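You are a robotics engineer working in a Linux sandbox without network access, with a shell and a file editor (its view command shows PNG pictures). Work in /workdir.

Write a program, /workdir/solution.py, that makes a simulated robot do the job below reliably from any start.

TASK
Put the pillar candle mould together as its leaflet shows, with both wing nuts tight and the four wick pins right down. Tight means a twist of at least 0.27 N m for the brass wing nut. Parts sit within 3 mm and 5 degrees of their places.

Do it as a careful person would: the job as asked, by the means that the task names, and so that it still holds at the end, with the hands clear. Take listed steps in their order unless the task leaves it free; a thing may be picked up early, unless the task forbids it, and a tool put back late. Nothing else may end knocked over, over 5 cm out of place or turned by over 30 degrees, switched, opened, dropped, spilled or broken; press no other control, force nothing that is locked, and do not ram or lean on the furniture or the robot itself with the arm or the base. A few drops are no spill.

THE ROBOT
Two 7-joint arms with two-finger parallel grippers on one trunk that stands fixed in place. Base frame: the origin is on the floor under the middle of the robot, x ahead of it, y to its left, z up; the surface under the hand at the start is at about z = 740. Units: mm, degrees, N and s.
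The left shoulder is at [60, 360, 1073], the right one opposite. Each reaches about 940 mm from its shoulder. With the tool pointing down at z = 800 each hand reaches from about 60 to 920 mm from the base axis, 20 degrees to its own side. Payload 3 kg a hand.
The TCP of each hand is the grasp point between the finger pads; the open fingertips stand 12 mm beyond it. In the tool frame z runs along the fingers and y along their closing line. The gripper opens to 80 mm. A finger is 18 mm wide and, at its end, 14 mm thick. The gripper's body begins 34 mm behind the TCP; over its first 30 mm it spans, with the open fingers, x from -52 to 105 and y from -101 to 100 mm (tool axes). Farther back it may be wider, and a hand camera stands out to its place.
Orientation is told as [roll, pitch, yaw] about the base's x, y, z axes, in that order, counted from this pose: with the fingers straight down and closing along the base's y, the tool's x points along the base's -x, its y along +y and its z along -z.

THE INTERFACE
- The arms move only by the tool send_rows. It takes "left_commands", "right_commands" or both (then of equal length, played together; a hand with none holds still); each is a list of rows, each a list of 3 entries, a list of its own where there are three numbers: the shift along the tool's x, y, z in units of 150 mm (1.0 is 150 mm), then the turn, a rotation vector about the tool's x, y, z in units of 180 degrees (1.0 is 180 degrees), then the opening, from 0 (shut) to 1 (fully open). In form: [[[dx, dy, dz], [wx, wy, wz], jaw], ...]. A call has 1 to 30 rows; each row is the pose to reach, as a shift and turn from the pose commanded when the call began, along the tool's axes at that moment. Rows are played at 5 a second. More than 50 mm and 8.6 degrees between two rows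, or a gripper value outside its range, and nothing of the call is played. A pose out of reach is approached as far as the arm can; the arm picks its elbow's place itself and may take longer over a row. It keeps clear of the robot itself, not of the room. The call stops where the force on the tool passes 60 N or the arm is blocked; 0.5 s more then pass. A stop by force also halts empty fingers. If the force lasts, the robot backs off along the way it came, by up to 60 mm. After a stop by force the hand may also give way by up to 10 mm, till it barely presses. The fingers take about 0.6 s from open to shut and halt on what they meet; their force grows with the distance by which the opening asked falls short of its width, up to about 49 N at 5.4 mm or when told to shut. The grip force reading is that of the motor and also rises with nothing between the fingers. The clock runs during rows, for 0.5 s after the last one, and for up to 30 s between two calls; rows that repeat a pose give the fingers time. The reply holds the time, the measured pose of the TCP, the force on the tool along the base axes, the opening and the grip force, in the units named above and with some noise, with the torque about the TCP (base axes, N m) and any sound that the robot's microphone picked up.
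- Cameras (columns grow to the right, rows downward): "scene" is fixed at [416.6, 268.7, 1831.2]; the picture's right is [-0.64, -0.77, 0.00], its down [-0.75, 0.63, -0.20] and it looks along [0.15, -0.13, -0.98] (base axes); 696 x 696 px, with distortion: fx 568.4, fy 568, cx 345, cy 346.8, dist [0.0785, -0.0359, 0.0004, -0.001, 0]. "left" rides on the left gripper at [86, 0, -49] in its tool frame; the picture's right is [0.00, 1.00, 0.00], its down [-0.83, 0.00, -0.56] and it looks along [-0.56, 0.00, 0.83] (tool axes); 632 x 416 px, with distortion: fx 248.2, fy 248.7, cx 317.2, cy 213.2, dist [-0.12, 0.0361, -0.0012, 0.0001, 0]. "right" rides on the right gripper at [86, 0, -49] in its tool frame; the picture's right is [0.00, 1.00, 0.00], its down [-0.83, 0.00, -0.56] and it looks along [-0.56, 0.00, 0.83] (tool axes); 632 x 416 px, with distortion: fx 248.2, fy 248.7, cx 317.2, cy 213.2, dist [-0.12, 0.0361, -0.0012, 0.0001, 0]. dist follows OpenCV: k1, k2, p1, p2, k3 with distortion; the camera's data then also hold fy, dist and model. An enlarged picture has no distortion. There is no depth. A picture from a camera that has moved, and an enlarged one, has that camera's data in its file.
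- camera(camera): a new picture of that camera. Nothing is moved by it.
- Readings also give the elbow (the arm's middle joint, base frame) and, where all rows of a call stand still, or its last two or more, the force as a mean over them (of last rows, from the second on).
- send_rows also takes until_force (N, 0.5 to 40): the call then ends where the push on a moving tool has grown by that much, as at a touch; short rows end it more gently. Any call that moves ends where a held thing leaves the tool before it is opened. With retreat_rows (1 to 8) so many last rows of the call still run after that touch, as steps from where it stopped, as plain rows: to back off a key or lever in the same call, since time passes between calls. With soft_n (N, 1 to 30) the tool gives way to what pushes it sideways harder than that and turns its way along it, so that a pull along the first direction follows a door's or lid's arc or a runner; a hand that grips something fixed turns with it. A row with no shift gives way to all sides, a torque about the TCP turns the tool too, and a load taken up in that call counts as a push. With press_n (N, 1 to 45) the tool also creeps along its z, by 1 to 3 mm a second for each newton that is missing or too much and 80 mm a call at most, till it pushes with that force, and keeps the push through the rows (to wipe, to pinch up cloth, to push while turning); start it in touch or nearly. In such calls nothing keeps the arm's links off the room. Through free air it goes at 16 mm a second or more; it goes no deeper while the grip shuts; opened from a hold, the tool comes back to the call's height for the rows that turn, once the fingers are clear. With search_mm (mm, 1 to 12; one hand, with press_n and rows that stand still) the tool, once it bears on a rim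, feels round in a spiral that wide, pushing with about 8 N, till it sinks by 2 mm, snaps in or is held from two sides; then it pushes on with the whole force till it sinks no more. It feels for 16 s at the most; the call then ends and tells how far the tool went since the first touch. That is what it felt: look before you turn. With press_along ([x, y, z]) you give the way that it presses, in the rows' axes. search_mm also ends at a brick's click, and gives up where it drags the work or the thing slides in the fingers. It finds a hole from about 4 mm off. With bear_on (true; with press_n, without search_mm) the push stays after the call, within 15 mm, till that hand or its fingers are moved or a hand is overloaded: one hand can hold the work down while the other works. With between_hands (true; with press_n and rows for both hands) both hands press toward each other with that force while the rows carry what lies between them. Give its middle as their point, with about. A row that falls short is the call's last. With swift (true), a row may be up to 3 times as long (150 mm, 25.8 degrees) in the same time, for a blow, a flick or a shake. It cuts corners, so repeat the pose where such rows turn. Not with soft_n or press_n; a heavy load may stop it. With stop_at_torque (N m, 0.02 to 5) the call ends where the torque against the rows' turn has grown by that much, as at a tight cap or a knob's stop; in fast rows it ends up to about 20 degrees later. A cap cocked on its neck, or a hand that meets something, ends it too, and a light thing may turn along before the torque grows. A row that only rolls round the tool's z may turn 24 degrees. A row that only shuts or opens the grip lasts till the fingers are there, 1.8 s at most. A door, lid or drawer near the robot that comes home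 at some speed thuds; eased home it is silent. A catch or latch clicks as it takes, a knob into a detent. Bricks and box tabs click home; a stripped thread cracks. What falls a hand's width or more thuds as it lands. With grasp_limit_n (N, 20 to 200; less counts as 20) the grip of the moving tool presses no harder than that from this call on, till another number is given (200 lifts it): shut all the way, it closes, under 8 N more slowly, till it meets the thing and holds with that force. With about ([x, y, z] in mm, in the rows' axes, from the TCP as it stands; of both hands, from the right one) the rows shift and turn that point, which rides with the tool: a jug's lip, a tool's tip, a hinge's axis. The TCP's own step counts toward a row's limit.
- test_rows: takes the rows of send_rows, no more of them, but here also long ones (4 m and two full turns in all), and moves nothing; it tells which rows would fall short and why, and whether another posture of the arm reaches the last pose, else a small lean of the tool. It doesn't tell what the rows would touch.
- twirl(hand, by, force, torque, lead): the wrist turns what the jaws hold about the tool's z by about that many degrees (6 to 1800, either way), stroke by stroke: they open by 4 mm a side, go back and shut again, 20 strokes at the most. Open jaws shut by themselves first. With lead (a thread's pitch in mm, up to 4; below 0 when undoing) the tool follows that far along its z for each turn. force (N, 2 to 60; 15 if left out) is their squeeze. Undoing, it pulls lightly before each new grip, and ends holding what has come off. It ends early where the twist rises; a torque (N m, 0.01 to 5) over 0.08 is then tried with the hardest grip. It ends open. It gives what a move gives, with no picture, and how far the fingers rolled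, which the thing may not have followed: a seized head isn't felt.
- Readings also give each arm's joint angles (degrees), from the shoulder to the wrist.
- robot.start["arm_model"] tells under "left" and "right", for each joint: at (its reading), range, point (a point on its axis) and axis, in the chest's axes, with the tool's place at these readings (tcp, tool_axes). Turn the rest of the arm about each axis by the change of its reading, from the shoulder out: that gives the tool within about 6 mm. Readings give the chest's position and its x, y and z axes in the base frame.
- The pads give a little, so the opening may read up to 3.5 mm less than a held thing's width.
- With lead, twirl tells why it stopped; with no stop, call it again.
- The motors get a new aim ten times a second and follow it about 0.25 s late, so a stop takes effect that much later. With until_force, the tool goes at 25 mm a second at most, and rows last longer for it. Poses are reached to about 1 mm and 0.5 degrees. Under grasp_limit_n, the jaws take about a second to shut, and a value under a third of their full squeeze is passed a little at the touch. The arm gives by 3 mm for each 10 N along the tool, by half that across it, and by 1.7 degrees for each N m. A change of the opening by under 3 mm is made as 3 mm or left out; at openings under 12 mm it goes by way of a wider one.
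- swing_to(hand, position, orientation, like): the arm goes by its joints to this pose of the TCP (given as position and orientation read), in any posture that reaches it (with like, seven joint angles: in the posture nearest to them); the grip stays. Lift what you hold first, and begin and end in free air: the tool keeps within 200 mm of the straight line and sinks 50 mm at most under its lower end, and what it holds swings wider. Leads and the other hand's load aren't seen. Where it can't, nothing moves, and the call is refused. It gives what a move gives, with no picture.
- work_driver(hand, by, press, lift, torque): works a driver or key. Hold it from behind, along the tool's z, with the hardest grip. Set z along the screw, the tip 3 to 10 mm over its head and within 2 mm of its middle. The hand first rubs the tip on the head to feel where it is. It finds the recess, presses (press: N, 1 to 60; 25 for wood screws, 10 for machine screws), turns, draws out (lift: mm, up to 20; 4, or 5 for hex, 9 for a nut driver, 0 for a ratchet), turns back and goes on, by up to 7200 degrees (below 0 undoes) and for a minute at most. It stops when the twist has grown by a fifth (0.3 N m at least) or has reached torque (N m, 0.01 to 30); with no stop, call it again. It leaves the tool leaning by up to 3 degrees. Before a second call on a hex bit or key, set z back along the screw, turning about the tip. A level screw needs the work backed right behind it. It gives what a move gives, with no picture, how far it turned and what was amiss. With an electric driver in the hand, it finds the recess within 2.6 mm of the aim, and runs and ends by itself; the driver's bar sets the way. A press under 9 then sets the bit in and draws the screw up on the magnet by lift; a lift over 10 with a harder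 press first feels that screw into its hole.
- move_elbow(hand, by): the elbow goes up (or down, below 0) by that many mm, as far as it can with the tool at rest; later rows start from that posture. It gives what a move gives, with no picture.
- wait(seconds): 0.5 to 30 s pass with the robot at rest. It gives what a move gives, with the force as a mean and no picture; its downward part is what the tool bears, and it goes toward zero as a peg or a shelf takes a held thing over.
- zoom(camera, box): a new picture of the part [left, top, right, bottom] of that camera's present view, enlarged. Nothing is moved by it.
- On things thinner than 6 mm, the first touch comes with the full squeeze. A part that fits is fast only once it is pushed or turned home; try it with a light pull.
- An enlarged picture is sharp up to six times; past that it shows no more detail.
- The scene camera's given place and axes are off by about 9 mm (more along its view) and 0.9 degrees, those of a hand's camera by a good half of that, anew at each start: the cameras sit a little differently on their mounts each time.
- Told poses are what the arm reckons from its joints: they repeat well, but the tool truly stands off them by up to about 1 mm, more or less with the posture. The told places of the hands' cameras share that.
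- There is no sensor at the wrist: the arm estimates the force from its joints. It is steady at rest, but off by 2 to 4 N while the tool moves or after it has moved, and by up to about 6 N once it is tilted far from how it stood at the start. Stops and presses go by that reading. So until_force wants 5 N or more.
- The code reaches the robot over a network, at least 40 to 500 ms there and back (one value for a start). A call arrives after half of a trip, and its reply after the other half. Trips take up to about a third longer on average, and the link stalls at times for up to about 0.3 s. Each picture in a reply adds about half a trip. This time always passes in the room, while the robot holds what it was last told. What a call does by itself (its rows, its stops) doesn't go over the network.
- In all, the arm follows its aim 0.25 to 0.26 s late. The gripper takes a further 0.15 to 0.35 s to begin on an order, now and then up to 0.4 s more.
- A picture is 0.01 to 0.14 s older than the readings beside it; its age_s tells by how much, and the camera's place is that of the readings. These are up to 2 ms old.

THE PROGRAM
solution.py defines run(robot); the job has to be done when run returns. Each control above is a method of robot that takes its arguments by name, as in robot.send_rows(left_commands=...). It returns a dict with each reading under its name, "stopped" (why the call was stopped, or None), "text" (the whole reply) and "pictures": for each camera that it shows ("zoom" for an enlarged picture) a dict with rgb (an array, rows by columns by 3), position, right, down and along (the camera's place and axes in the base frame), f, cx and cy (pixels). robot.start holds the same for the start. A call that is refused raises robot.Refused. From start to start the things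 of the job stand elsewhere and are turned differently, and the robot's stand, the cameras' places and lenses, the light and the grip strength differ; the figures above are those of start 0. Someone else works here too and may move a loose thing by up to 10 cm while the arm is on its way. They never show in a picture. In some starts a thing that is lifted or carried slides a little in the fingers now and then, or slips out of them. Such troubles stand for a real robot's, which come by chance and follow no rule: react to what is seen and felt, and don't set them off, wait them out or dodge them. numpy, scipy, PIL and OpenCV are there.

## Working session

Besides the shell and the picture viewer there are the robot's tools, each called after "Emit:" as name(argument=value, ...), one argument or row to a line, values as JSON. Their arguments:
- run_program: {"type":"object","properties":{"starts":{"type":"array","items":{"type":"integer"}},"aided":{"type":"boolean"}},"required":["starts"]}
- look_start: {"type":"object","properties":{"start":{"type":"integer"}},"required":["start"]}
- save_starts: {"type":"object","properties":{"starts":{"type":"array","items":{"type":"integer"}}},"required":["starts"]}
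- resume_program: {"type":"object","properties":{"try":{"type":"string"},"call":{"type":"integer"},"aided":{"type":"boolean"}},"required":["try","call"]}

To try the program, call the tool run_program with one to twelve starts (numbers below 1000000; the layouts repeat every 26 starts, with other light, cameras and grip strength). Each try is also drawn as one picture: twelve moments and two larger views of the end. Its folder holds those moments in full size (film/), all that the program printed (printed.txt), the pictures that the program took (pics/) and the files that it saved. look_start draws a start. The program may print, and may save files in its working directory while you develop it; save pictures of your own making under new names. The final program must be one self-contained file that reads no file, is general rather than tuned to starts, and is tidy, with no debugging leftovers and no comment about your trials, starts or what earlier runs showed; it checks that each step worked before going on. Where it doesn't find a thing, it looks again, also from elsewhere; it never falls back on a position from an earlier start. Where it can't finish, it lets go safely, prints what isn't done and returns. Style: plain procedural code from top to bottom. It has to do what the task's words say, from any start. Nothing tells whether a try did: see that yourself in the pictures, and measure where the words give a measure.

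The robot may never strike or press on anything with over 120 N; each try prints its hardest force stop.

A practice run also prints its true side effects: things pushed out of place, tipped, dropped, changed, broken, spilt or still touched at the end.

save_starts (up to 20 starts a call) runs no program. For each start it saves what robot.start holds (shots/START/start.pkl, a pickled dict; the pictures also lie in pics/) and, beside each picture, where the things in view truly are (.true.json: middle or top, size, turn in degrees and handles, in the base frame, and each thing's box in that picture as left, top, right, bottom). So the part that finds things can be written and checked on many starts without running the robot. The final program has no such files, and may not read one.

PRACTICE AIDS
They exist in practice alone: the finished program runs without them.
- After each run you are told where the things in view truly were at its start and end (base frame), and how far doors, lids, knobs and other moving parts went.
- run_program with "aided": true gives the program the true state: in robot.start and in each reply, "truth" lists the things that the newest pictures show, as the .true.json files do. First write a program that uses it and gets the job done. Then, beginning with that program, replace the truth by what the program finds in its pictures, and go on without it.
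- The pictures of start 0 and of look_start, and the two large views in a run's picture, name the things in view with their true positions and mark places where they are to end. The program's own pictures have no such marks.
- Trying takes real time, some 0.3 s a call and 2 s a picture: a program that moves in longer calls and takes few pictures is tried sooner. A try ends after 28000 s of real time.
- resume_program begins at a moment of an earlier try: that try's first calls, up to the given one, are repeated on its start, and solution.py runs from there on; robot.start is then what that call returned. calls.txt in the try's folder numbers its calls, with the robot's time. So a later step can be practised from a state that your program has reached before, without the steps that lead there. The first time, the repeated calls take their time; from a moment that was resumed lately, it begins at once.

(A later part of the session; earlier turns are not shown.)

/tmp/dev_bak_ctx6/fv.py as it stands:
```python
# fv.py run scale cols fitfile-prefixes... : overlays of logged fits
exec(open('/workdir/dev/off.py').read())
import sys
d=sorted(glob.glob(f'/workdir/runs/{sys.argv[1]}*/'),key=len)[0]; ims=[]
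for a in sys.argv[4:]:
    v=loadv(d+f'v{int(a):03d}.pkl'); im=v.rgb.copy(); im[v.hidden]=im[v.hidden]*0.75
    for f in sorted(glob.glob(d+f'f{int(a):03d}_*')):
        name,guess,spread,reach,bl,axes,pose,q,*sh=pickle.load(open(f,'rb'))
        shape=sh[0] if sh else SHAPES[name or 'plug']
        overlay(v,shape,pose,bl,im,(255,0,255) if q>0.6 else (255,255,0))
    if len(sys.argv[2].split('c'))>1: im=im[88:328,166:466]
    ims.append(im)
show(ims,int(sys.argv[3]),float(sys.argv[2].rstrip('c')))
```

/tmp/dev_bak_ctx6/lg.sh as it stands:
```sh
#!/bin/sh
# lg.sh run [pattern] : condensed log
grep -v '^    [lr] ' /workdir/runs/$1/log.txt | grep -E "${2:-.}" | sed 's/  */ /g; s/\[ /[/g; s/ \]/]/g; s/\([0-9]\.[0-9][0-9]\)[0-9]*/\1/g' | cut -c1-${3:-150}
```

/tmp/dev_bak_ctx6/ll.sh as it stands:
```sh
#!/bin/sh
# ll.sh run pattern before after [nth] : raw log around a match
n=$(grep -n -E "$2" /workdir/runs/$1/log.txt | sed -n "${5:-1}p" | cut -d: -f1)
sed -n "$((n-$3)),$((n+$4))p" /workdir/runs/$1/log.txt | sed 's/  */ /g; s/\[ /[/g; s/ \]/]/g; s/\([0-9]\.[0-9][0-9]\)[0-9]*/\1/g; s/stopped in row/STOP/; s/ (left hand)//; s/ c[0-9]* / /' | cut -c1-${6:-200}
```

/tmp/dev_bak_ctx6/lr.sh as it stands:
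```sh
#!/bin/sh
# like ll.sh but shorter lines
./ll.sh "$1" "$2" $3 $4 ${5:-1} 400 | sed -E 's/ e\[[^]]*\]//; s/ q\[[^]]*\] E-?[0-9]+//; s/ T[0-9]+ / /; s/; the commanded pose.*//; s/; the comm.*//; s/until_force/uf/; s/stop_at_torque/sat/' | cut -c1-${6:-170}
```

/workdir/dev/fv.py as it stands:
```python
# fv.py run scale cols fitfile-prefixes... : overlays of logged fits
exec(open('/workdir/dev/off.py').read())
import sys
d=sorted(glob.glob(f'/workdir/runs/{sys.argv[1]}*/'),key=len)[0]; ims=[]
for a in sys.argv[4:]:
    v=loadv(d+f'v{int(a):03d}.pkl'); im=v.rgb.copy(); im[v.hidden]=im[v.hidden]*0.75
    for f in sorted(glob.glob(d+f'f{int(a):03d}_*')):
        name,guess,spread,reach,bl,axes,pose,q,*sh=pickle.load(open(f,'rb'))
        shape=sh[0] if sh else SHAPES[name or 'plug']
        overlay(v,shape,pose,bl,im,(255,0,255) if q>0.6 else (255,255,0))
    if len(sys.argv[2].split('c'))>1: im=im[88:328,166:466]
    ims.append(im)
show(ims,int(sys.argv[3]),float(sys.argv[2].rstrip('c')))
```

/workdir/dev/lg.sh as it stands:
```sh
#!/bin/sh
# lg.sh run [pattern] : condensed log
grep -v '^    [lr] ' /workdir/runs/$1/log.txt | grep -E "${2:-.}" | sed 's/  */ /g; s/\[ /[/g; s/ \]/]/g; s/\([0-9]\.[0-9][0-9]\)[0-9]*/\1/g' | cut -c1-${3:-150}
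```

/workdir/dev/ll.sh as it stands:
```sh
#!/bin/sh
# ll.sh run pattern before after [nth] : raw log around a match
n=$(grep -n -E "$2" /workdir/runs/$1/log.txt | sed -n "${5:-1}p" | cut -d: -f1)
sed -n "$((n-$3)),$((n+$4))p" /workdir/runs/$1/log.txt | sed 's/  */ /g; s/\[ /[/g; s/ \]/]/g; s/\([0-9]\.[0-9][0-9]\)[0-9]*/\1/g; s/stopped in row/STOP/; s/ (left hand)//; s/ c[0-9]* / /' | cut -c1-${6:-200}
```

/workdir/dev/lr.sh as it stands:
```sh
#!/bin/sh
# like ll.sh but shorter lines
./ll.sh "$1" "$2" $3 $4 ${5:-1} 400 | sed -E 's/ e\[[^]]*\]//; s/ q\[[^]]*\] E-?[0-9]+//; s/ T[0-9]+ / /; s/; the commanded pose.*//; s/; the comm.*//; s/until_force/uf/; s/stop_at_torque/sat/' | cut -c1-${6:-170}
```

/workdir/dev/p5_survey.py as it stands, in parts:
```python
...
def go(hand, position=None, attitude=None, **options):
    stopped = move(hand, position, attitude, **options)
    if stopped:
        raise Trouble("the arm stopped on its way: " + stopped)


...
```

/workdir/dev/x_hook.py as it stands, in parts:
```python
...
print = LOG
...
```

View /workdir/runs/041_start6/film.png

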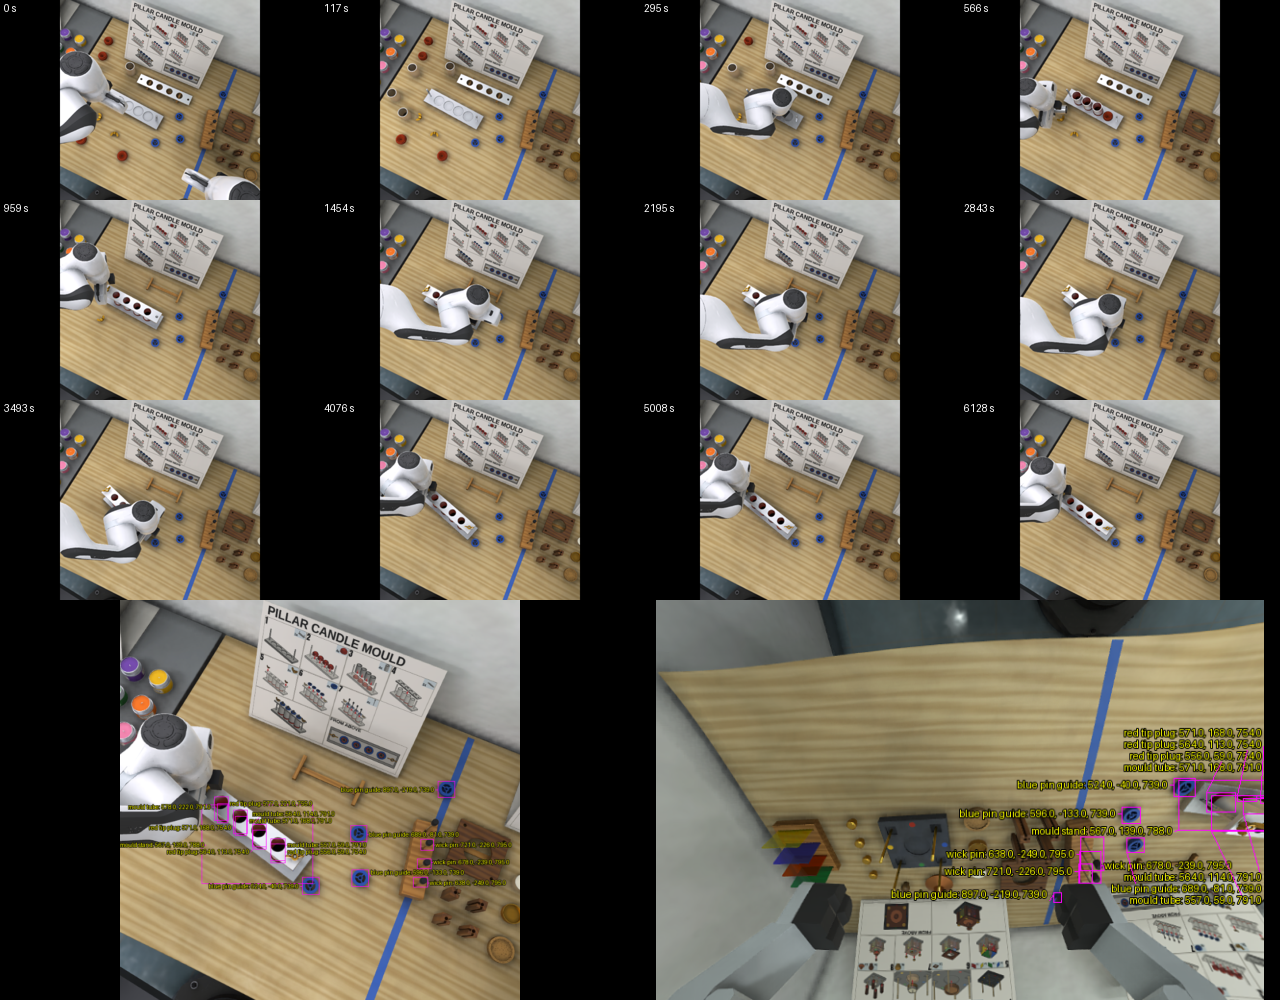

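```bash
cd /workdir/dev; ./lg.sh 041_start15 | sed -n '/=== nut -128/,/nowhere/p' | grep -v -E "fit (stand|plate)|clear_hand|audit|look_at|recognise|^examine" | cut -c1-80 | head -32; for n in 1 2 3; do ./lr.sh 041_start15 "grip on the nut failed" 2 0 $n 110 | head -2; done; ./lr.sh 041_start2 "draw_in" 0 14 1 120 | tail -11; ./lg.sh 041_start2 "EXAMINE|recognise" | tail -n +5 | head -10
```

```text
=== nut -128.0 t683.9 T550
pick nut@[545.43 31.03 757.07] namespace(hand='left', position=array([5
 fit nut v94 q0.94 n66 d[-0.43 0.15 -0.06] r[0.28 -0.18 0.14]
set_down nut@[545.01 31.18 757.02]
 fit nut v95 q0.90 n47 d[-0.88 0.28 0.51] r[-0.03 -0.69 0.68]
unwind_shoulder left
EXAMINE nut 0.7 [455.92 425.48 757.26] 86.99
pick nut@[455.92 425.48 757.26] namespace(hand='left', position=array([4
 fit nut v98 q0.79 n69 d[0.42 -0.31 -0.01] r[0.23 0.82 -1.59]
Setback: the grip on the nut failed
search nut@[456.34 425.17 757.25]
EXAMINE nut 0.35 [472.91 420.52 751.01] 4.66
EXAMINE nut 0.88 [424.91 440.6 756.72] 90.14
STATE nut t791.3
=== nut -128.0 t791.3 T628
pick nut@[424.91 440.6 756.72] namespace(hand='left', position=array([4
 fit nut v110 q0.96 n73 d[-0.16 0.37 -0.12] r[0.11 -0.18 -0.25]
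set_down nut@[424.75 440.97 756.61]
 fit nut v111 q0.96 n54 d[0.54 -0.07 0.32] r[-0.2 1.08 -0.43]
EXAMINE nut 0.88 [584.64 438.25 748.85] 0.10
pick nut@[584.64 438.25 749.4] namespace(hand='left', position=array([5
 fit nut v114 q0.97 n73 d[-0.15 0.1 -0.07] r[-0.02 -0.02 -0.07]
insert nut@[584.49 438.35 749.33] -128.0 61.55
 fit nut v115 q0.86 n55 d[0.64 0.08 -0.18] r[-0.2 -0.31 0.03]
ARM [-0.23 -0.54 0.] 0.77
REST nut 0.34 [-0.4 1.6 -0.8]
PULL [0. 0. 0.] [0.2 3. -3.1]
screw_down nut@[643.2 273.53 860.54] 0.5
 fit nut v116 q0.92 n61 d[-0.44 0.14 -1.05] r[-0.08 0.1 0.49]
NUT [-0.44 0.14 7.09] -88.21 7.09
 fit nut v117 q0.44 n28 d[-0.82 0.47 -0.25] r[-0.01 -0.04 10.81]
 fit nut v117 q0.43 n31 d[-0.52 0.79 -0.25] r[-0.07 0.05 -7.81]
 l 5r p[471. 414.2 764.2] a[-36.5 50. -0.1] F[0.5 -2.1 -1.3] Tz-0.07 o52.1 g0.0 t733.6 {'uf': 10} 
 l 3r p[471.1 414.3 764.3] a[-36.5 50. -0.1] F[0.7 -1.9 -1.7] Tz-0.19 o0.0 g43.3 t735.5 
 l 5r p[471.9 414. 764.8] a[-37.1 50.1 0.1] F[0.4 -2. -2.2] Tz-0.03 o52.1 g0.0 t1015.3 {'uf': 10} 
 l 3r p[472. 414. 764.9] a[-37.1 50. 0.1] F[0.2 -2.1 -2.2] Tz-0.05 o0.0 g44.8 t1017.3 
 l 5r p[332. 493.5 764.8] a[-71.9 50.1 0.1] F[-0.4 -2.3 -1.6] Tz-0.05 o52.1 g0.0 t1087.8 {'uf': 10} 
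 l 3r p[331.9 493.5 765.] a[-71.8 50.1 -0.1] F[-0.9 -2.6 -1.2] Tz-0.07 o0.0 g44.8 t1090.0 
 fit nut v73 q0.91 n68 d[-0.17 -0.07 0.02] r[0.44 -0.62 0.22]
 l 3r p[536.1 323.1 814.1] a[-31.4 0. -0.2] F[-0.9 0.2 1.2] Tz-0.11 o45.6 g0.0 t602.4 
 l 2r p[536.1 323.1 814.1] a[-31.4 0. -0.2] F[-0.9 0.2 1.2] Tz-0.1 o45.6 g0.1 t603.5 
 l 21r p[536.3 322.8 756.2] a[-31.4 0. -0.2] F[0.7 0.8 0.7] Tz-0.14 o45.6 g0.1 t608.4 {'uf': 7} 
 l 5r p[536.2 322.6 743.8] a[-31.4 -0. -0.2] F[0.9 -0.8 1.2] Tz-0.04 o45.6 g0.1 t610.1 {'uf': 7} 
 l 3r p[536.1 322.6 743.8] a[-31.4 0. -0.2] F[0.9 -0.7 1.3] Tz-0.05 o13.4 g52.6 t616.2 
 l 18r p[560.6 398.4 743.6] a[-31.4 -0. -0.2] F[1.1 -0.3 0.1] Tz-0.06 o13.4 g52.6 t620.6 {'uf': 25} 
 l 3r p[560.6 398.4 743.5] a[-31.4 -0. -0.2] F[1.2 -0.4 -0.3] Tz-0.06 o46.4 g0.1 t622.3 
 l 3r p[560.5 398.9 794.2] a[-31.4 0. -0.2] F[1. 0.3 -0.6] Tz-0.27 o46.4 g0.1 t623.6 
examine nut@[557.6 393.1 738.68] [560.82 398.83 730.5]
 l 3r p[560.7 398.5 842.3] a[-31.3 -0. -0.2] F[0.7 1.4 -0.3] Tz-0.02 o80.0 g0.1 t625.0 
 recognise nut v[55, 56] at [460.36 140.08 730.5]
EXAMINE nut 0.87 [459.37 139.03 730.67] 0.94
 recognise nut v[74, 75] at [560.82 398.83 730.5]
EXAMINE nut 0.16 [573.79 398.74 734.55] 9.53
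 recognise nut v[78, 79] at [560.82 398.83 729.78]
EXAMINE nut 0.09 [559.85 401.1 729.18] 2.40
 recognise nut v[85, 86] at [749.35 264.52 730.5]
EXAMINE nut 0.36 [750.98 267.5 721.92] 13.98
 recognise nut v[87, 88] at [753.2 112.5 730.5]
EXAMINE nut 0.34 [754.86 116.55 733.94] 78.58
```

```bash
cd /workdir/dev; python3 fv.py 041_start15 0.7 4 96 97 98 117; cp m.png a.png; python3 fv.py 041_start2 0.7 4 73 74 80 81; python3 -c "
import cv2,numpy as np
a=cv2.imread('a.png');b=cv2.imread('m.png');import glob
f=sorted(glob.glob('/workdir/runs/041_start2/film/*'));print([x.split('/')[-1] for x in f])
c=np.hstack([cv2.resize(cv2.imread(x),(589,589)) for x in (f[3],f[4],f[11])]); c=cv2.resize(c,(a.shape[1],589))
cv2.imwrite('m.png',np.vstack([a,b,c]))"; grep -h -i -E "thud|click|crack" /workdir/runs/04[01]_*/log.txt | sed -E 's/.* (t[0-9]+)\.[0-9] T[0-9]+ c[0-9]+/\1/' | cut -c1-140 | head -12; grep -n "t=61[0-9]\| 61[0-9]\.[0-9] " ../runs/041_start2/calls.txt | cut -c1-200 | head
```

```text
['00_0s.png', '01_50s.png', '02_139s.png', '03_216s.png', '04_340s.png', '05_649s.png', '06_806s.png', '07_1108s.png', '08_1367s.png', '09_1687s.png', '10_2303s.png', '11_2454s.png']
367:367 610.1 s send_rows
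368:368 616.2 s send_rows
```

View /workdir/dev/m.png

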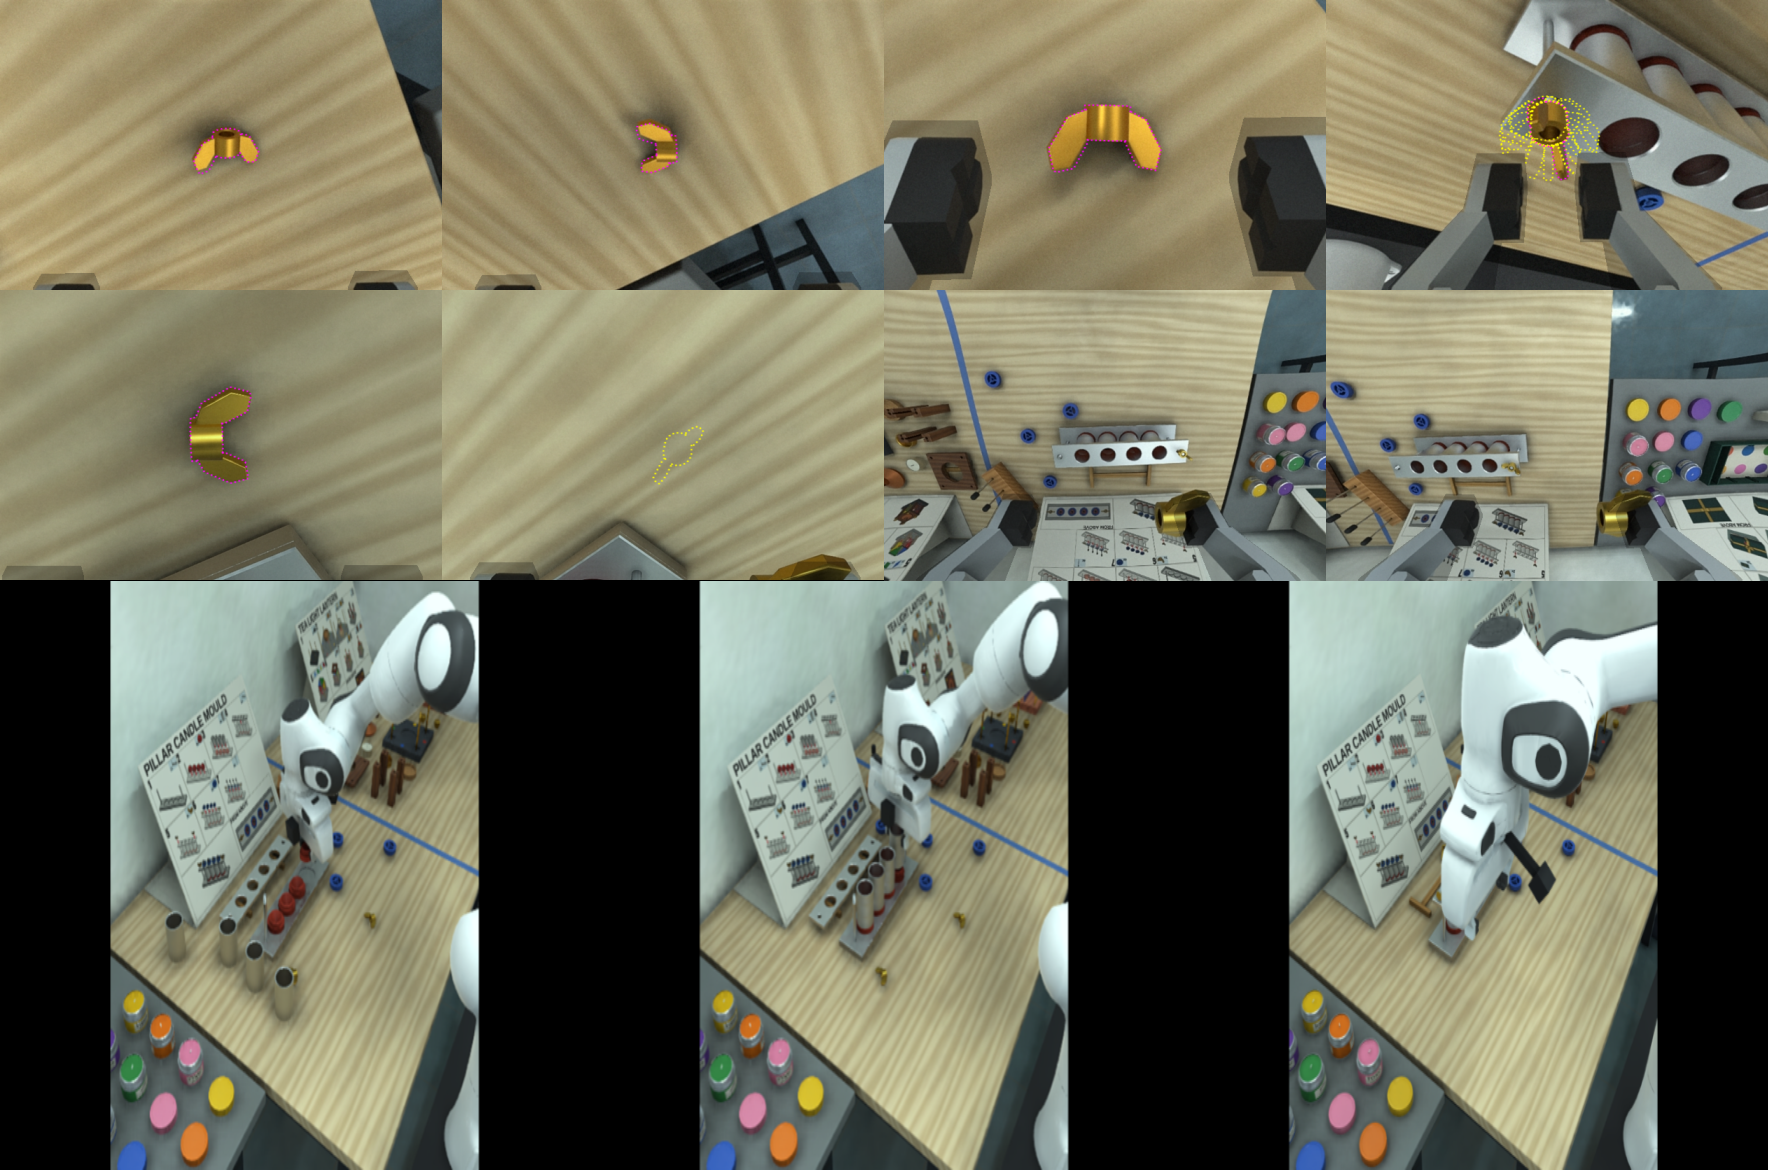

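```bash
cd /workdir/dev; ./lg.sh 041_start7 | sed -n '/Setback/,$p' | grep -E "^(pick|set_down|EXAMINE|Setback|While|insert)" | sed -E 's/ namespace.*//; s/the arm stopped on its way: //' | cut -c1-62 | head -50 | paste - - | cut -c1-130; grep -h -B3 "held thing left" /workdir/runs/0{36,38,40,41}_*/log.txt | grep -E "^    l.*held thing" | sed -E 's/ e\[[^]]*\]//; s/ F\[.* o/ o/; s/ q\[.*stopped in//; s/\(left.*//; s/  */ /g'
```

```text
Setback: stopped in row 5 (left hand): the held thing left the	EXAMINE plug 0.17 [613.94 265.71 772.76] 92.34
EXAMINE plug 0.63 [580.36 349.25 767.11] 179.77	pick plug@[580.36 349.25 767.11]
set_down plug@[580.57 349.05 767.27]	EXAMINE plug 0.65 [500.01 261.42 767.37] 179.87
pick plug@[500.01 261.42 767.37]	set_down plug@[499.91 261.29 767.29]
EXAMINE plug 0.64 [499.6 260.46 767.42] 179.61	pick plug@[499.6 260.46 767.42]
set_down plug@[499.75 260.44 767.44]	EXAMINE plug 0.65 [459.63 498.3 767.37] 179.86
pick plug@[459.63 498.3 767.37]	set_down plug@[459.9 498.51 767.31]
EXAMINE plug 0.62 [460.56 261.63 767.59] 179.69	pick plug@[460.56 261.63 767.59]
set_down plug@[460.61 261.55 767.59]	EXAMINE plug 0.66 [460.15 260.55 767.46] 179.49
pick plug@[460.15 260.55 767.46]	Setback: the grip on the plug failed
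EXAMINE plug 0.09 [477.5 268.09 773.95] 89.44	EXAMINE plug 0.67 [533.67 307.23 767.66] 179.24
pick plug@[533.67 307.23 767.66]	set_down plug@[533.57 306.65 767.6]
EXAMINE plug 0.63 [499.85 261.45 767.55] 179.40	pick plug@[499.85 261.45 767.55]
set_down plug@[499.74 261.33 767.45]	EXAMINE plug 0.64 [499.52 262.2 767.76] 179.56
pick plug@[499.52 262.2 767.76]	set_down plug@[499.27 262.32 767.61]
EXAMINE plug 0.64 [498.91 258.61 767.37] 178.90	pick plug@[498.91 258.61 767.37]
set_down plug@[499.12 258.53 767.39]	EXAMINE plug 0.63 [500.42 260.77 767.75] 179.82
pick plug@[500.42 260.77 767.75]	set_down plug@[500.81 261.23 767.57]
EXAMINE plug 0.66 [499.21 259.93 767.42] 179.68	pick plug@[499.21 259.93 767.42]
set_down plug@[499.48 259.5 767.36]	EXAMINE plug 0.66 [500.67 260.75 767.38] 179.33
pick plug@[500.67 260.75 767.38]	set_down plug@[500.59 260.96 767.33]
EXAMINE plug 0.64 [500.03 259.71 767.36] 179.23	pick plug@[500.03 259.71 767.36]
set_down plug@[500.1 259.44 767.31]	EXAMINE plug 0.63 [499.85 260.23 767.89] 179.65
Setback: no grip on the plug suits its place	pick plug@[499.85 260.23 767.89]
set_down plug@[500.03 260.39 767.73]	Setback: stopped in row 9 (left hand): the held thing left the
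 l 8r p[657.8 192.3 864.3] a[-126. 4.6 -0.1] o14.7 g32.9 row 8 
 l 2r p[703.7 189.8 863.4] a[-85. -0.2 0.2] o19.8 g34.5 row 2 
 l 2r p[703. 189.8 864.4] a[-85.2 -0.2 -0.3] o19.5 g33.7 row 1 
 l 2r p[703.7 189.5 864.6] a[-79.9 0.1 0.1] o17.1 g26.2 row 2 
 l 2r p[704. 189.3 864.5] a[-81.6 0.2 0.1] o18.6 g9.4 row 2 
 l 2r p[703.4 189.7 864.4] a[-84. 0. 0.1] o18.9 g32.4 row 1 
 l 2r p[703.6 189.6 863.5] a[-82.1 0.2 -0.1] o18.3 g29.9 row 2 
 l 2r p[703.3 189.9 864.1] a[-81. 0.2 0. ] o17.7 g28.3 row 2 
 l 2r p[703.9 189.7 864.1] a[-80.4 -0. 0.1] o17.4 g27.7 row 2 
 l 2r p[680.6 317.6 847.6] a[60.4 0. 0. ] o14.7 g28.5 row 2 
 l 7r p[908.5 438.2 901.3] a[-19.5 -30. -0.1] o27.7 g0.1 row 7 
 l 1r p[642.8 273.9 865.2] a[21.5 0.1 0. ] o18.5 g48.8 row 1 
 l 8r p[643.3 279.5 872.1] a[-58.1 0.3 -0.5] o14.6 g59.0 row 8 
 l 2r p[709.6 260. 856.5] a[-6.3 -0. -0.1] o18.0 g1.3 row 2 
 l 1r p[709.3 259.6 856.6] a[-6.9 0.1 0. ] o16.8 g37.7 row 1 
 l 7r p[580.6 602.2 907.1] a[69.8 -0.1 0.1] o0.0 g0.1 row 5 
 l 6r p[764.4 311.3 853.2] a[-179.6 14.9 0. ] o0.0 g41.7 row 4 
 l 7r p[614.6 426.7 943.7] a[71.8 -0.3 0. ] o33.0 g0.0 row 7 
 l 7r p[479. 309.4 926.7] a[58. -0.1 0.1] o33.7 g0.1 row 7 
 l 11r p[595.6 278.8 851.8] a[23.5 -0.1 -0.1] o0.0 g30.6 row 5 
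 l 21r p[500.8 260.8 791.1] a[-53.9 -0. 0.1] o0.0 g32.1 row 9 
 l 21r p[500.5 259.7 790.8] a[-72.8 -0. -0.1] o11.7 g0.0 row 21 
```

```bash
cd /workdir/dev; wc -l p*.py x_*.py; cat p1_core.py
```

```text
  286 p1_core.py
  226 p2_vision.py
   76 p3_find.py
  191 p4_plan.py
  132 p5_survey.py
  332 p6_handle.py
  279 p7_build.py
  135 p8_main.py
   40 plan.py
   85 x_hook.py
   10 x_run.py
   13 x_run_plugs.py
   17 x_survey.py
 1822 total
"""Puts the pillar candle mould together: plugs, tubes, top plate, wing nuts, pin guides, wick pins.

Lengths are in mm and angles in degrees. A pose is a pair (position, rotation matrix) in the base
frame. The tool's attitude is (yaw, tilt, roll): a positive tilt lifts the hand's camera.
"""
from types import SimpleNamespace

import cv2
import numpy as np
from scipy.optimize import least_squares
from scipy.spatial.transform import Rotation

S = SimpleNamespace()  # what is known of the robot and the table

UP = np.array([0.0, 0.0, 1.0])
SHOULDER = {"left": np.array([60.0, 360.0, 1073.0]), "right": np.array([60.0, -360.0, 1073.0])}
FULL_STRETCH = 716.0  # from shoulder to wrist
SIDE = {"left": 1, "right": -1}
PARK = {"left": np.array([380.0, 520.0, 1100.0]), "right": np.array([380.0, -520.0, 1100.0])}

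SEATS = (-81.0, -27.0, 27.0, 81.0)  # along the stand, from its middle
RODS = (-128.0, 128.0)
HOLES = (-63.0, -21.0, 21.0, 63.0)  # along the pin holder
STAND_TOP, ROD_TOP, PLATE_ON_REST = 16.0, 113.0, 20.0  # above the table
TUBE_HEIGHT, PLATE_THICK = 70.0, 8.0
PIN_LENGTH, PIN_IN_HOLDER, HOLDER_TOP = 116.0, 5.0, 40.0
THREAD_PITCH = 1.25
WING_PLAY = 39.0  # how far fingers set squarely between the wings of a nut turn before they touch
TIGHT, TIGHT_ENOUGH = 0.5, 0.33  # N m: the aim, and the least reading that is sure to be over 0.27
TIP = 12.0  # from the TCP to the finger tips
GRIP_HEIGHT = {"plug": 18.5, "tube": 58.0, "plate": 13.0, "nut": 15.0, "guide": 19.5, "pin": 114.0}  # TCP over foot
WIDTH = {"plug": 46.0, "tube": 43.0, "plate": 28.0, "nut": 39.0, "guide": 37.5, "pin": 13.0}  # where they are gripped
FALLS_UPRIGHT = {"plug": 30, "tube": 6, "plate": 15, "nut": 36, "guide": 25}  # let go with less lean than this, a part stands up
LOOKS_NEARER = {"plug": 1.1, "plate": 1.7}  # to the camera, by so much, when held
KEYED = ("plate", "nut")  # these are gripped along their own x
PLACES = {"plug": SEATS, "tube": SEATS, "plate": (0.0,), "nut": RODS, "guide": SEATS, "pin": SEATS}  # the leaflet's order
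HOME = {"plug": 12.0, "tube": 25.0, "plate": 95.0, "nut": 103.0, "guide": 97.4, "pin": 13.0}  # foot over table, in place
ENTRY = {"plug": 4.0, "tube": 9.0, "plate": 18.0, "nut": 10.0, "guide": 6.0, "pin": 99.4}  # how far each part goes in
LATER = {"nut": 8.5, "pin": 22.0}  # these are let go so far short, then screwed or pressed home
HIGHEST = {"plug": 1.0, "tube": 5.0}  # a part that stops higher over its place, or else 3 mm, stands on a rim
HOST = {"tube": "plug", "nut": "plate", "guide": "plate", "pin": "guide"}
FALLEN_AT = {"plug": 23.0, "tube": 25.0, "nut": 6.0, "guide": 17.0, "pin": 7.0}
SEEN_AT = {"plug": 10.0, "tube": TUBE_HEIGHT, "nut": 9.0, "guide": 13.0, "pin": 113.0}  # heights of their tell-tales


class Trouble(Exception):
    """A step went wrong; the message says how."""


# ---------------------------------------------------------------- geometry

def vec(*values):
    return np.array(values, float)


def turn(axes, angles):
    return Rotation.from_euler(axes, angles, degrees=True).as_matrix()


def wrap(angle, period=360):
    return (angle + period / 2) % period - period / 2


def heading(direction):
    return np.degrees(np.arctan2(direction[1], direction[0]))


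def length(v):
    return np.linalg.norm(v, axis=-1)


def frame(attitude):
    return turn("z", attitude[0]) @ np.diag([-1.0, 1.0, -1.0]) @ turn("YX", attitude[1:])


def carry(pose, points):
    return np.asarray(points, float) @ pose[1].T + pose[0]


def chain(first, second):
    return carry(first, second[0]), first[1] @ second[1]


def inverse(pose):
    return -pose[0] @ pose[1], pose[1].T


def upright(position, yaw=0.0):
    return np.array(position, float), turn("z", yaw)


def lean(pose):
    return np.degrees(np.arccos(np.clip(pose[1][2, 2], -1, 1)))


def ring(radius, z, x=0.0):
    a = np.radians(np.arange(0, 360, 6))
    return np.column_stack([x + radius * np.cos(a), radius * np.sin(a), np.full(len(a), z)])


def drum(radius, low, high, x=0.0):
    return np.vstack([ring(radius, low, x), ring(radius, high, x)])


def block(xs, ys, zs):
    return np.array([(x, y, z) for x in xs for y in ys for z in zs], float)


def wing(side):
    rim = [(7.3, 1.4), (13.9, 4.1), (19.8, 14.0), (17.7, 20.7), (12.1, 19.7), (7.5, 11.7)]
    return np.array([(side * x, y, z) for x, z in rim for y in (-1.8, 1.8)])


def shape_of(solids, marks=(), shades=None):
    """Convex solids, convex marks on their top, and whether each mark is lighter (1) or darker (-1) inside."""
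    return SimpleNamespace(solids=list(solids), marks=list(marks), shades=list(shades or [0] * len(marks)))


SHAPES = {  # each has its origin under its middle
    "plug": shape_of([drum(23, 1, 13), np.vstack([drum(18.7, 13, 19.5), ring(16.4, 22)])], [ring(16.2, 22)]),
    "tube": shape_of([drum(21.8, 0, 70)], [ring(21.8, 70), ring(19.1, 69.2)], [1, -1]),
    "guide": shape_of([drum(19.1, 6, 15.1), drum(14.5, 1, 6)], [ring(19.1, 15.1), ring(11.9, 14.5), ring(6, 15.1)]),
    "pin": shape_of([np.vstack([drum(6.85, 101, 114.3), drum(5.8, 99.4, PIN_LENGTH)]), drum(1.85, 3, 99)]),
    "nut": shape_of([drum(7.9, 0, 11), wing(1), wing(-1)]),
    "plate": shape_of([], [block((-142, 142), (-26, 26), (PLATE_THICK,))]
                      + [ring(15.5, PLATE_THICK, x) for x in SEATS]),
    "stand": shape_of([], [block((-147.8, 147.8), (-36.8, 36.8), (STAND_TOP,))]
                      + [ring(3, ROD_TOP, x) for x in RODS] + [ring(24.5, STAND_TOP, x) for x in SEATS]),
    "leaflet": shape_of([], [np.array([(x, *edge) for x in (-212.0, 212.0) for edge in ((0, 4), (145, 260))])]),
}


# ---------------------------------------------------------------- moving the arms

def reading(hand, name):
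    return np.array(S.reply[hand + "_" + name], float)


def tool_pose(hand):
    return reading(hand, "position"), turn("xyz", reading(hand, "orientation")) @ frame((0, 0, 0))


def bearing(hand, position):
    return heading(position - SHOULDER[hand])


def tool_attitude(hand):
    """The measured attitude, with the yaw unwrapped as the wrist joint has it."""
    position, axes = tool_pose(hand)
    rough = bearing(hand, position) + SIDE[hand] * reading(hand, "joint angles")[6]
    yaw = rough + wrap(heading(-axes[:, 0]) - rough)
    tilt, roll, _ = Rotation.from_matrix(frame((yaw, 0, 0)).T @ axes).as_euler("YXZ", degrees=True)
    return vec(yaw, tilt, roll)


def resync(hand):
    S.at[hand], S.att[hand] = reading(hand, "position"), tool_attitude(hand)


def send(hand, rows, **options):
    S.reply = S.robot.send_rows(**{hand + "_commands": rows}, **options)
    return S.reply["stopped"]


def row(shift, rotation, opening):
    return [(np.asarray(shift) / 150).tolist(), (np.asarray(rotation) / 180).tolist(), float(opening) / 80]


def move(hand, position=None, attitude=None, step=45.0, swing=8.0, rest=1, **options):
    """Goes straight to a pose. Returns why the arm stopped early, or None."""
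    goal = S.at[hand] if position is None else np.array(position, float)
    end = S.att[hand] if attitude is None else np.array(attitude, float)
    while True:
        start, begin = S.at[hand], S.att[hand]
        axes = frame(begin)
        count = int(max(1, np.ceil(length(goal - start) / step), np.ceil(length(end - begin) / swing)))
        rows = []
        for k in range(1, min(count, 20) + 1):
            S.at[hand], S.att[hand] = start + (goal - start) * k / count, begin + (end - begin) * k / count
            rotation = Rotation.from_matrix(axes.T @ frame(S.att[hand])).as_rotvec(degrees=True)
            rows.append(row((S.at[hand] - start) @ axes, rotation, S.jaw[hand]))
        stopped = send(hand, rows + rows[-1:] * rest, **options)
        off, askew = reading(hand, "position") - S.at[hand], tool_attitude(hand) - S.att[hand]
        free = reading(hand, "contact_force")[2] < 5
        if stopped or free and (length(off) > 2.5 or length(askew) > 1.5):
            resync(hand)
        elif free:
            S.at[hand], S.att[hand] = S.at[hand] + 0.4 * off, S.att[hand] + 0.4 * askew
        if not stopped and length(off) > 12:
            stopped = "fell short"
        if stopped or count <= 20:
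            return stopped


def set_jaws(hand, opening, **options):
    S.jaw[hand] = opening
    send(hand, [row((0, 0, 0), (0, 0, 0), opening)] * 3, **options)
    return float(reading(hand, "opening"))


def pause(seconds=0.5):
    S.reply = S.robot.wait(seconds=seconds)


# ---------------------------------------------------------------- pictures

def camera_pose(picture):
    axes = np.column_stack([picture["right"], picture["down"], picture["along"]])
    return np.array(picture["position"], float), Rotation.from_matrix(axes).as_matrix()


def nudged(pose, change):
    return chain(pose, (change[:3], Rotation.from_rotvec(change[3:], degrees=True).as_matrix()))


def project(view, points, eye=None):
    x, y, z = carry(inverse(eye or view.eye), np.atleast_2d(points)).T
    x, y = x / np.maximum(z, 5), y / np.maximum(z, 5)
    k1, k2, p1, p2, k3 = view.lens.get("dist", np.zeros(5))
    r2 = np.minimum(x * x + y * y, 9)
    gain = 1 + r2 * (k1 + r2 * (k2 + r2 * k3))
    u = x * gain + 2 * p1 * x * y + p2 * (r2 + 2 * x * x)
    v = y * gain + 2 * p2 * x * y + p1 * (r2 + 2 * y * y)
    lens = view.lens
    return np.column_stack([lens["f"] * u + lens["cx"], lens.get("fy", lens["f"]) * v + lens["cy"]])


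def fingers(opening):
    pieces = [block((-22, 22), np.linspace(-100, 100, 9), (-36, -60))]
    for side in (-1, 1):
        def across(*offsets):
            return [side * (opening / 2 + offset) for offset in offsets]
        pieces.append(block((-9, 9), across(0, 14), (-6, TIP)))
        pieces.append(np.vstack([block((-9, 9), across(7, 14), (-6,)), block((-11, 11), across(8, 26), (-25, -35))]))
    return pieces


def cover(view, pieces, grow):
    """The mask of the pixels that these convex pieces cover, grown by some pixels."""
    mask = np.zeros(view.rgb.shape[:2], np.uint8)
    for piece in pieces:
        cv2.fillConvexPoly(mask, cv2.convexHull(np.int32(project(view, piece).clip(-5000, 5000).round())), 1)
    kernel = np.ones((2 * abs(grow) + 1,) * 2, np.uint8)
    return (cv2.dilate if grow > 0 else cv2.erode)(mask, kernel) > 0


def look(hand, points=None, margin=0.0):
    """A picture from a hand's camera, enlarged to the points and a margin round them if given."""
    if points is None:
        picture = S.robot.camera(camera=hand)["pictures"][hand]
    else:
        eye = nudged(chain(tool_pose(hand), S.mount[hand]), S.mount_error[hand])
        pixels = project(SimpleNamespace(eye=eye, lens=S.lens[hand]), points)
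        size = vec(*S.lens[hand]["rgb"].shape[1::-1])
        scale = S.lens[hand]["f"] / length(np.atleast_2d(points) - eye[0]).min()
        low, high = (pixels.min(0) - margin * scale).clip(0, size), (pixels.max(0) + margin * scale).clip(0, size)
        half = size / 2 * np.clip(max(*(high - low) / size, scale / 4.5), 0.2, 0.98)
        middle = ((low + high) / 2).clip(half, size - half)
        box = [int(round(v)) for v in np.r_[middle - half, middle + half]]
        picture = S.robot.zoom(camera=hand, box=box)["pictures"]["zoom"]
    told = camera_pose(picture)
    view = SimpleNamespace(hand=hand, lens=picture, rgb=picture["rgb"], told=told,
                           eye=nudged(told, S.mount_error[hand]), tool=chain(told, inverse(S.mount[hand])))
    view.soft = cv2.GaussianBlur(np.float32(view.rgb), (0, 0), 0.8)
    own = [carry(view.tool, piece) for piece in fingers(reading(hand, "opening"))]
    view.hidden = cover(view, own, int(picture["f"] / (90 if hand in S.calibrated else 25)))
    return view


def aim(hand, target, distance, attitude):
    """Where the tool has to be for its camera to face the target from that distance."""
    eye, axes = S.mount[hand]
    return target - frame(attitude) @ (eye + distance * (axes[:, 2] - 0.1 * axes[:, 1]))


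def begin(robot):
    S.robot, S.reply, S.table = robot, robot.start, 740.0
    S.at, S.att, S.jaw, S.lens, S.mount, S.mount_error, S.wood = ({} for _ in range(7))
    S.calibrated, S.parts, S.scenery, S.tight = set(), [], [], False
    S.setbacks, S.dice = 0, np.random.default_rng(0)  # after setbacks other ways get a chance
    for hand in SIDE:
        resync(hand)
        S.jaw[hand] = 80.0
        S.lens[hand] = robot.start["pictures"][hand]
        S.mount[hand] = chain(inverse(tool_pose(hand)), camera_pose(S.lens[hand]))
        S.mount_error[hand] = np.zeros(6)
```

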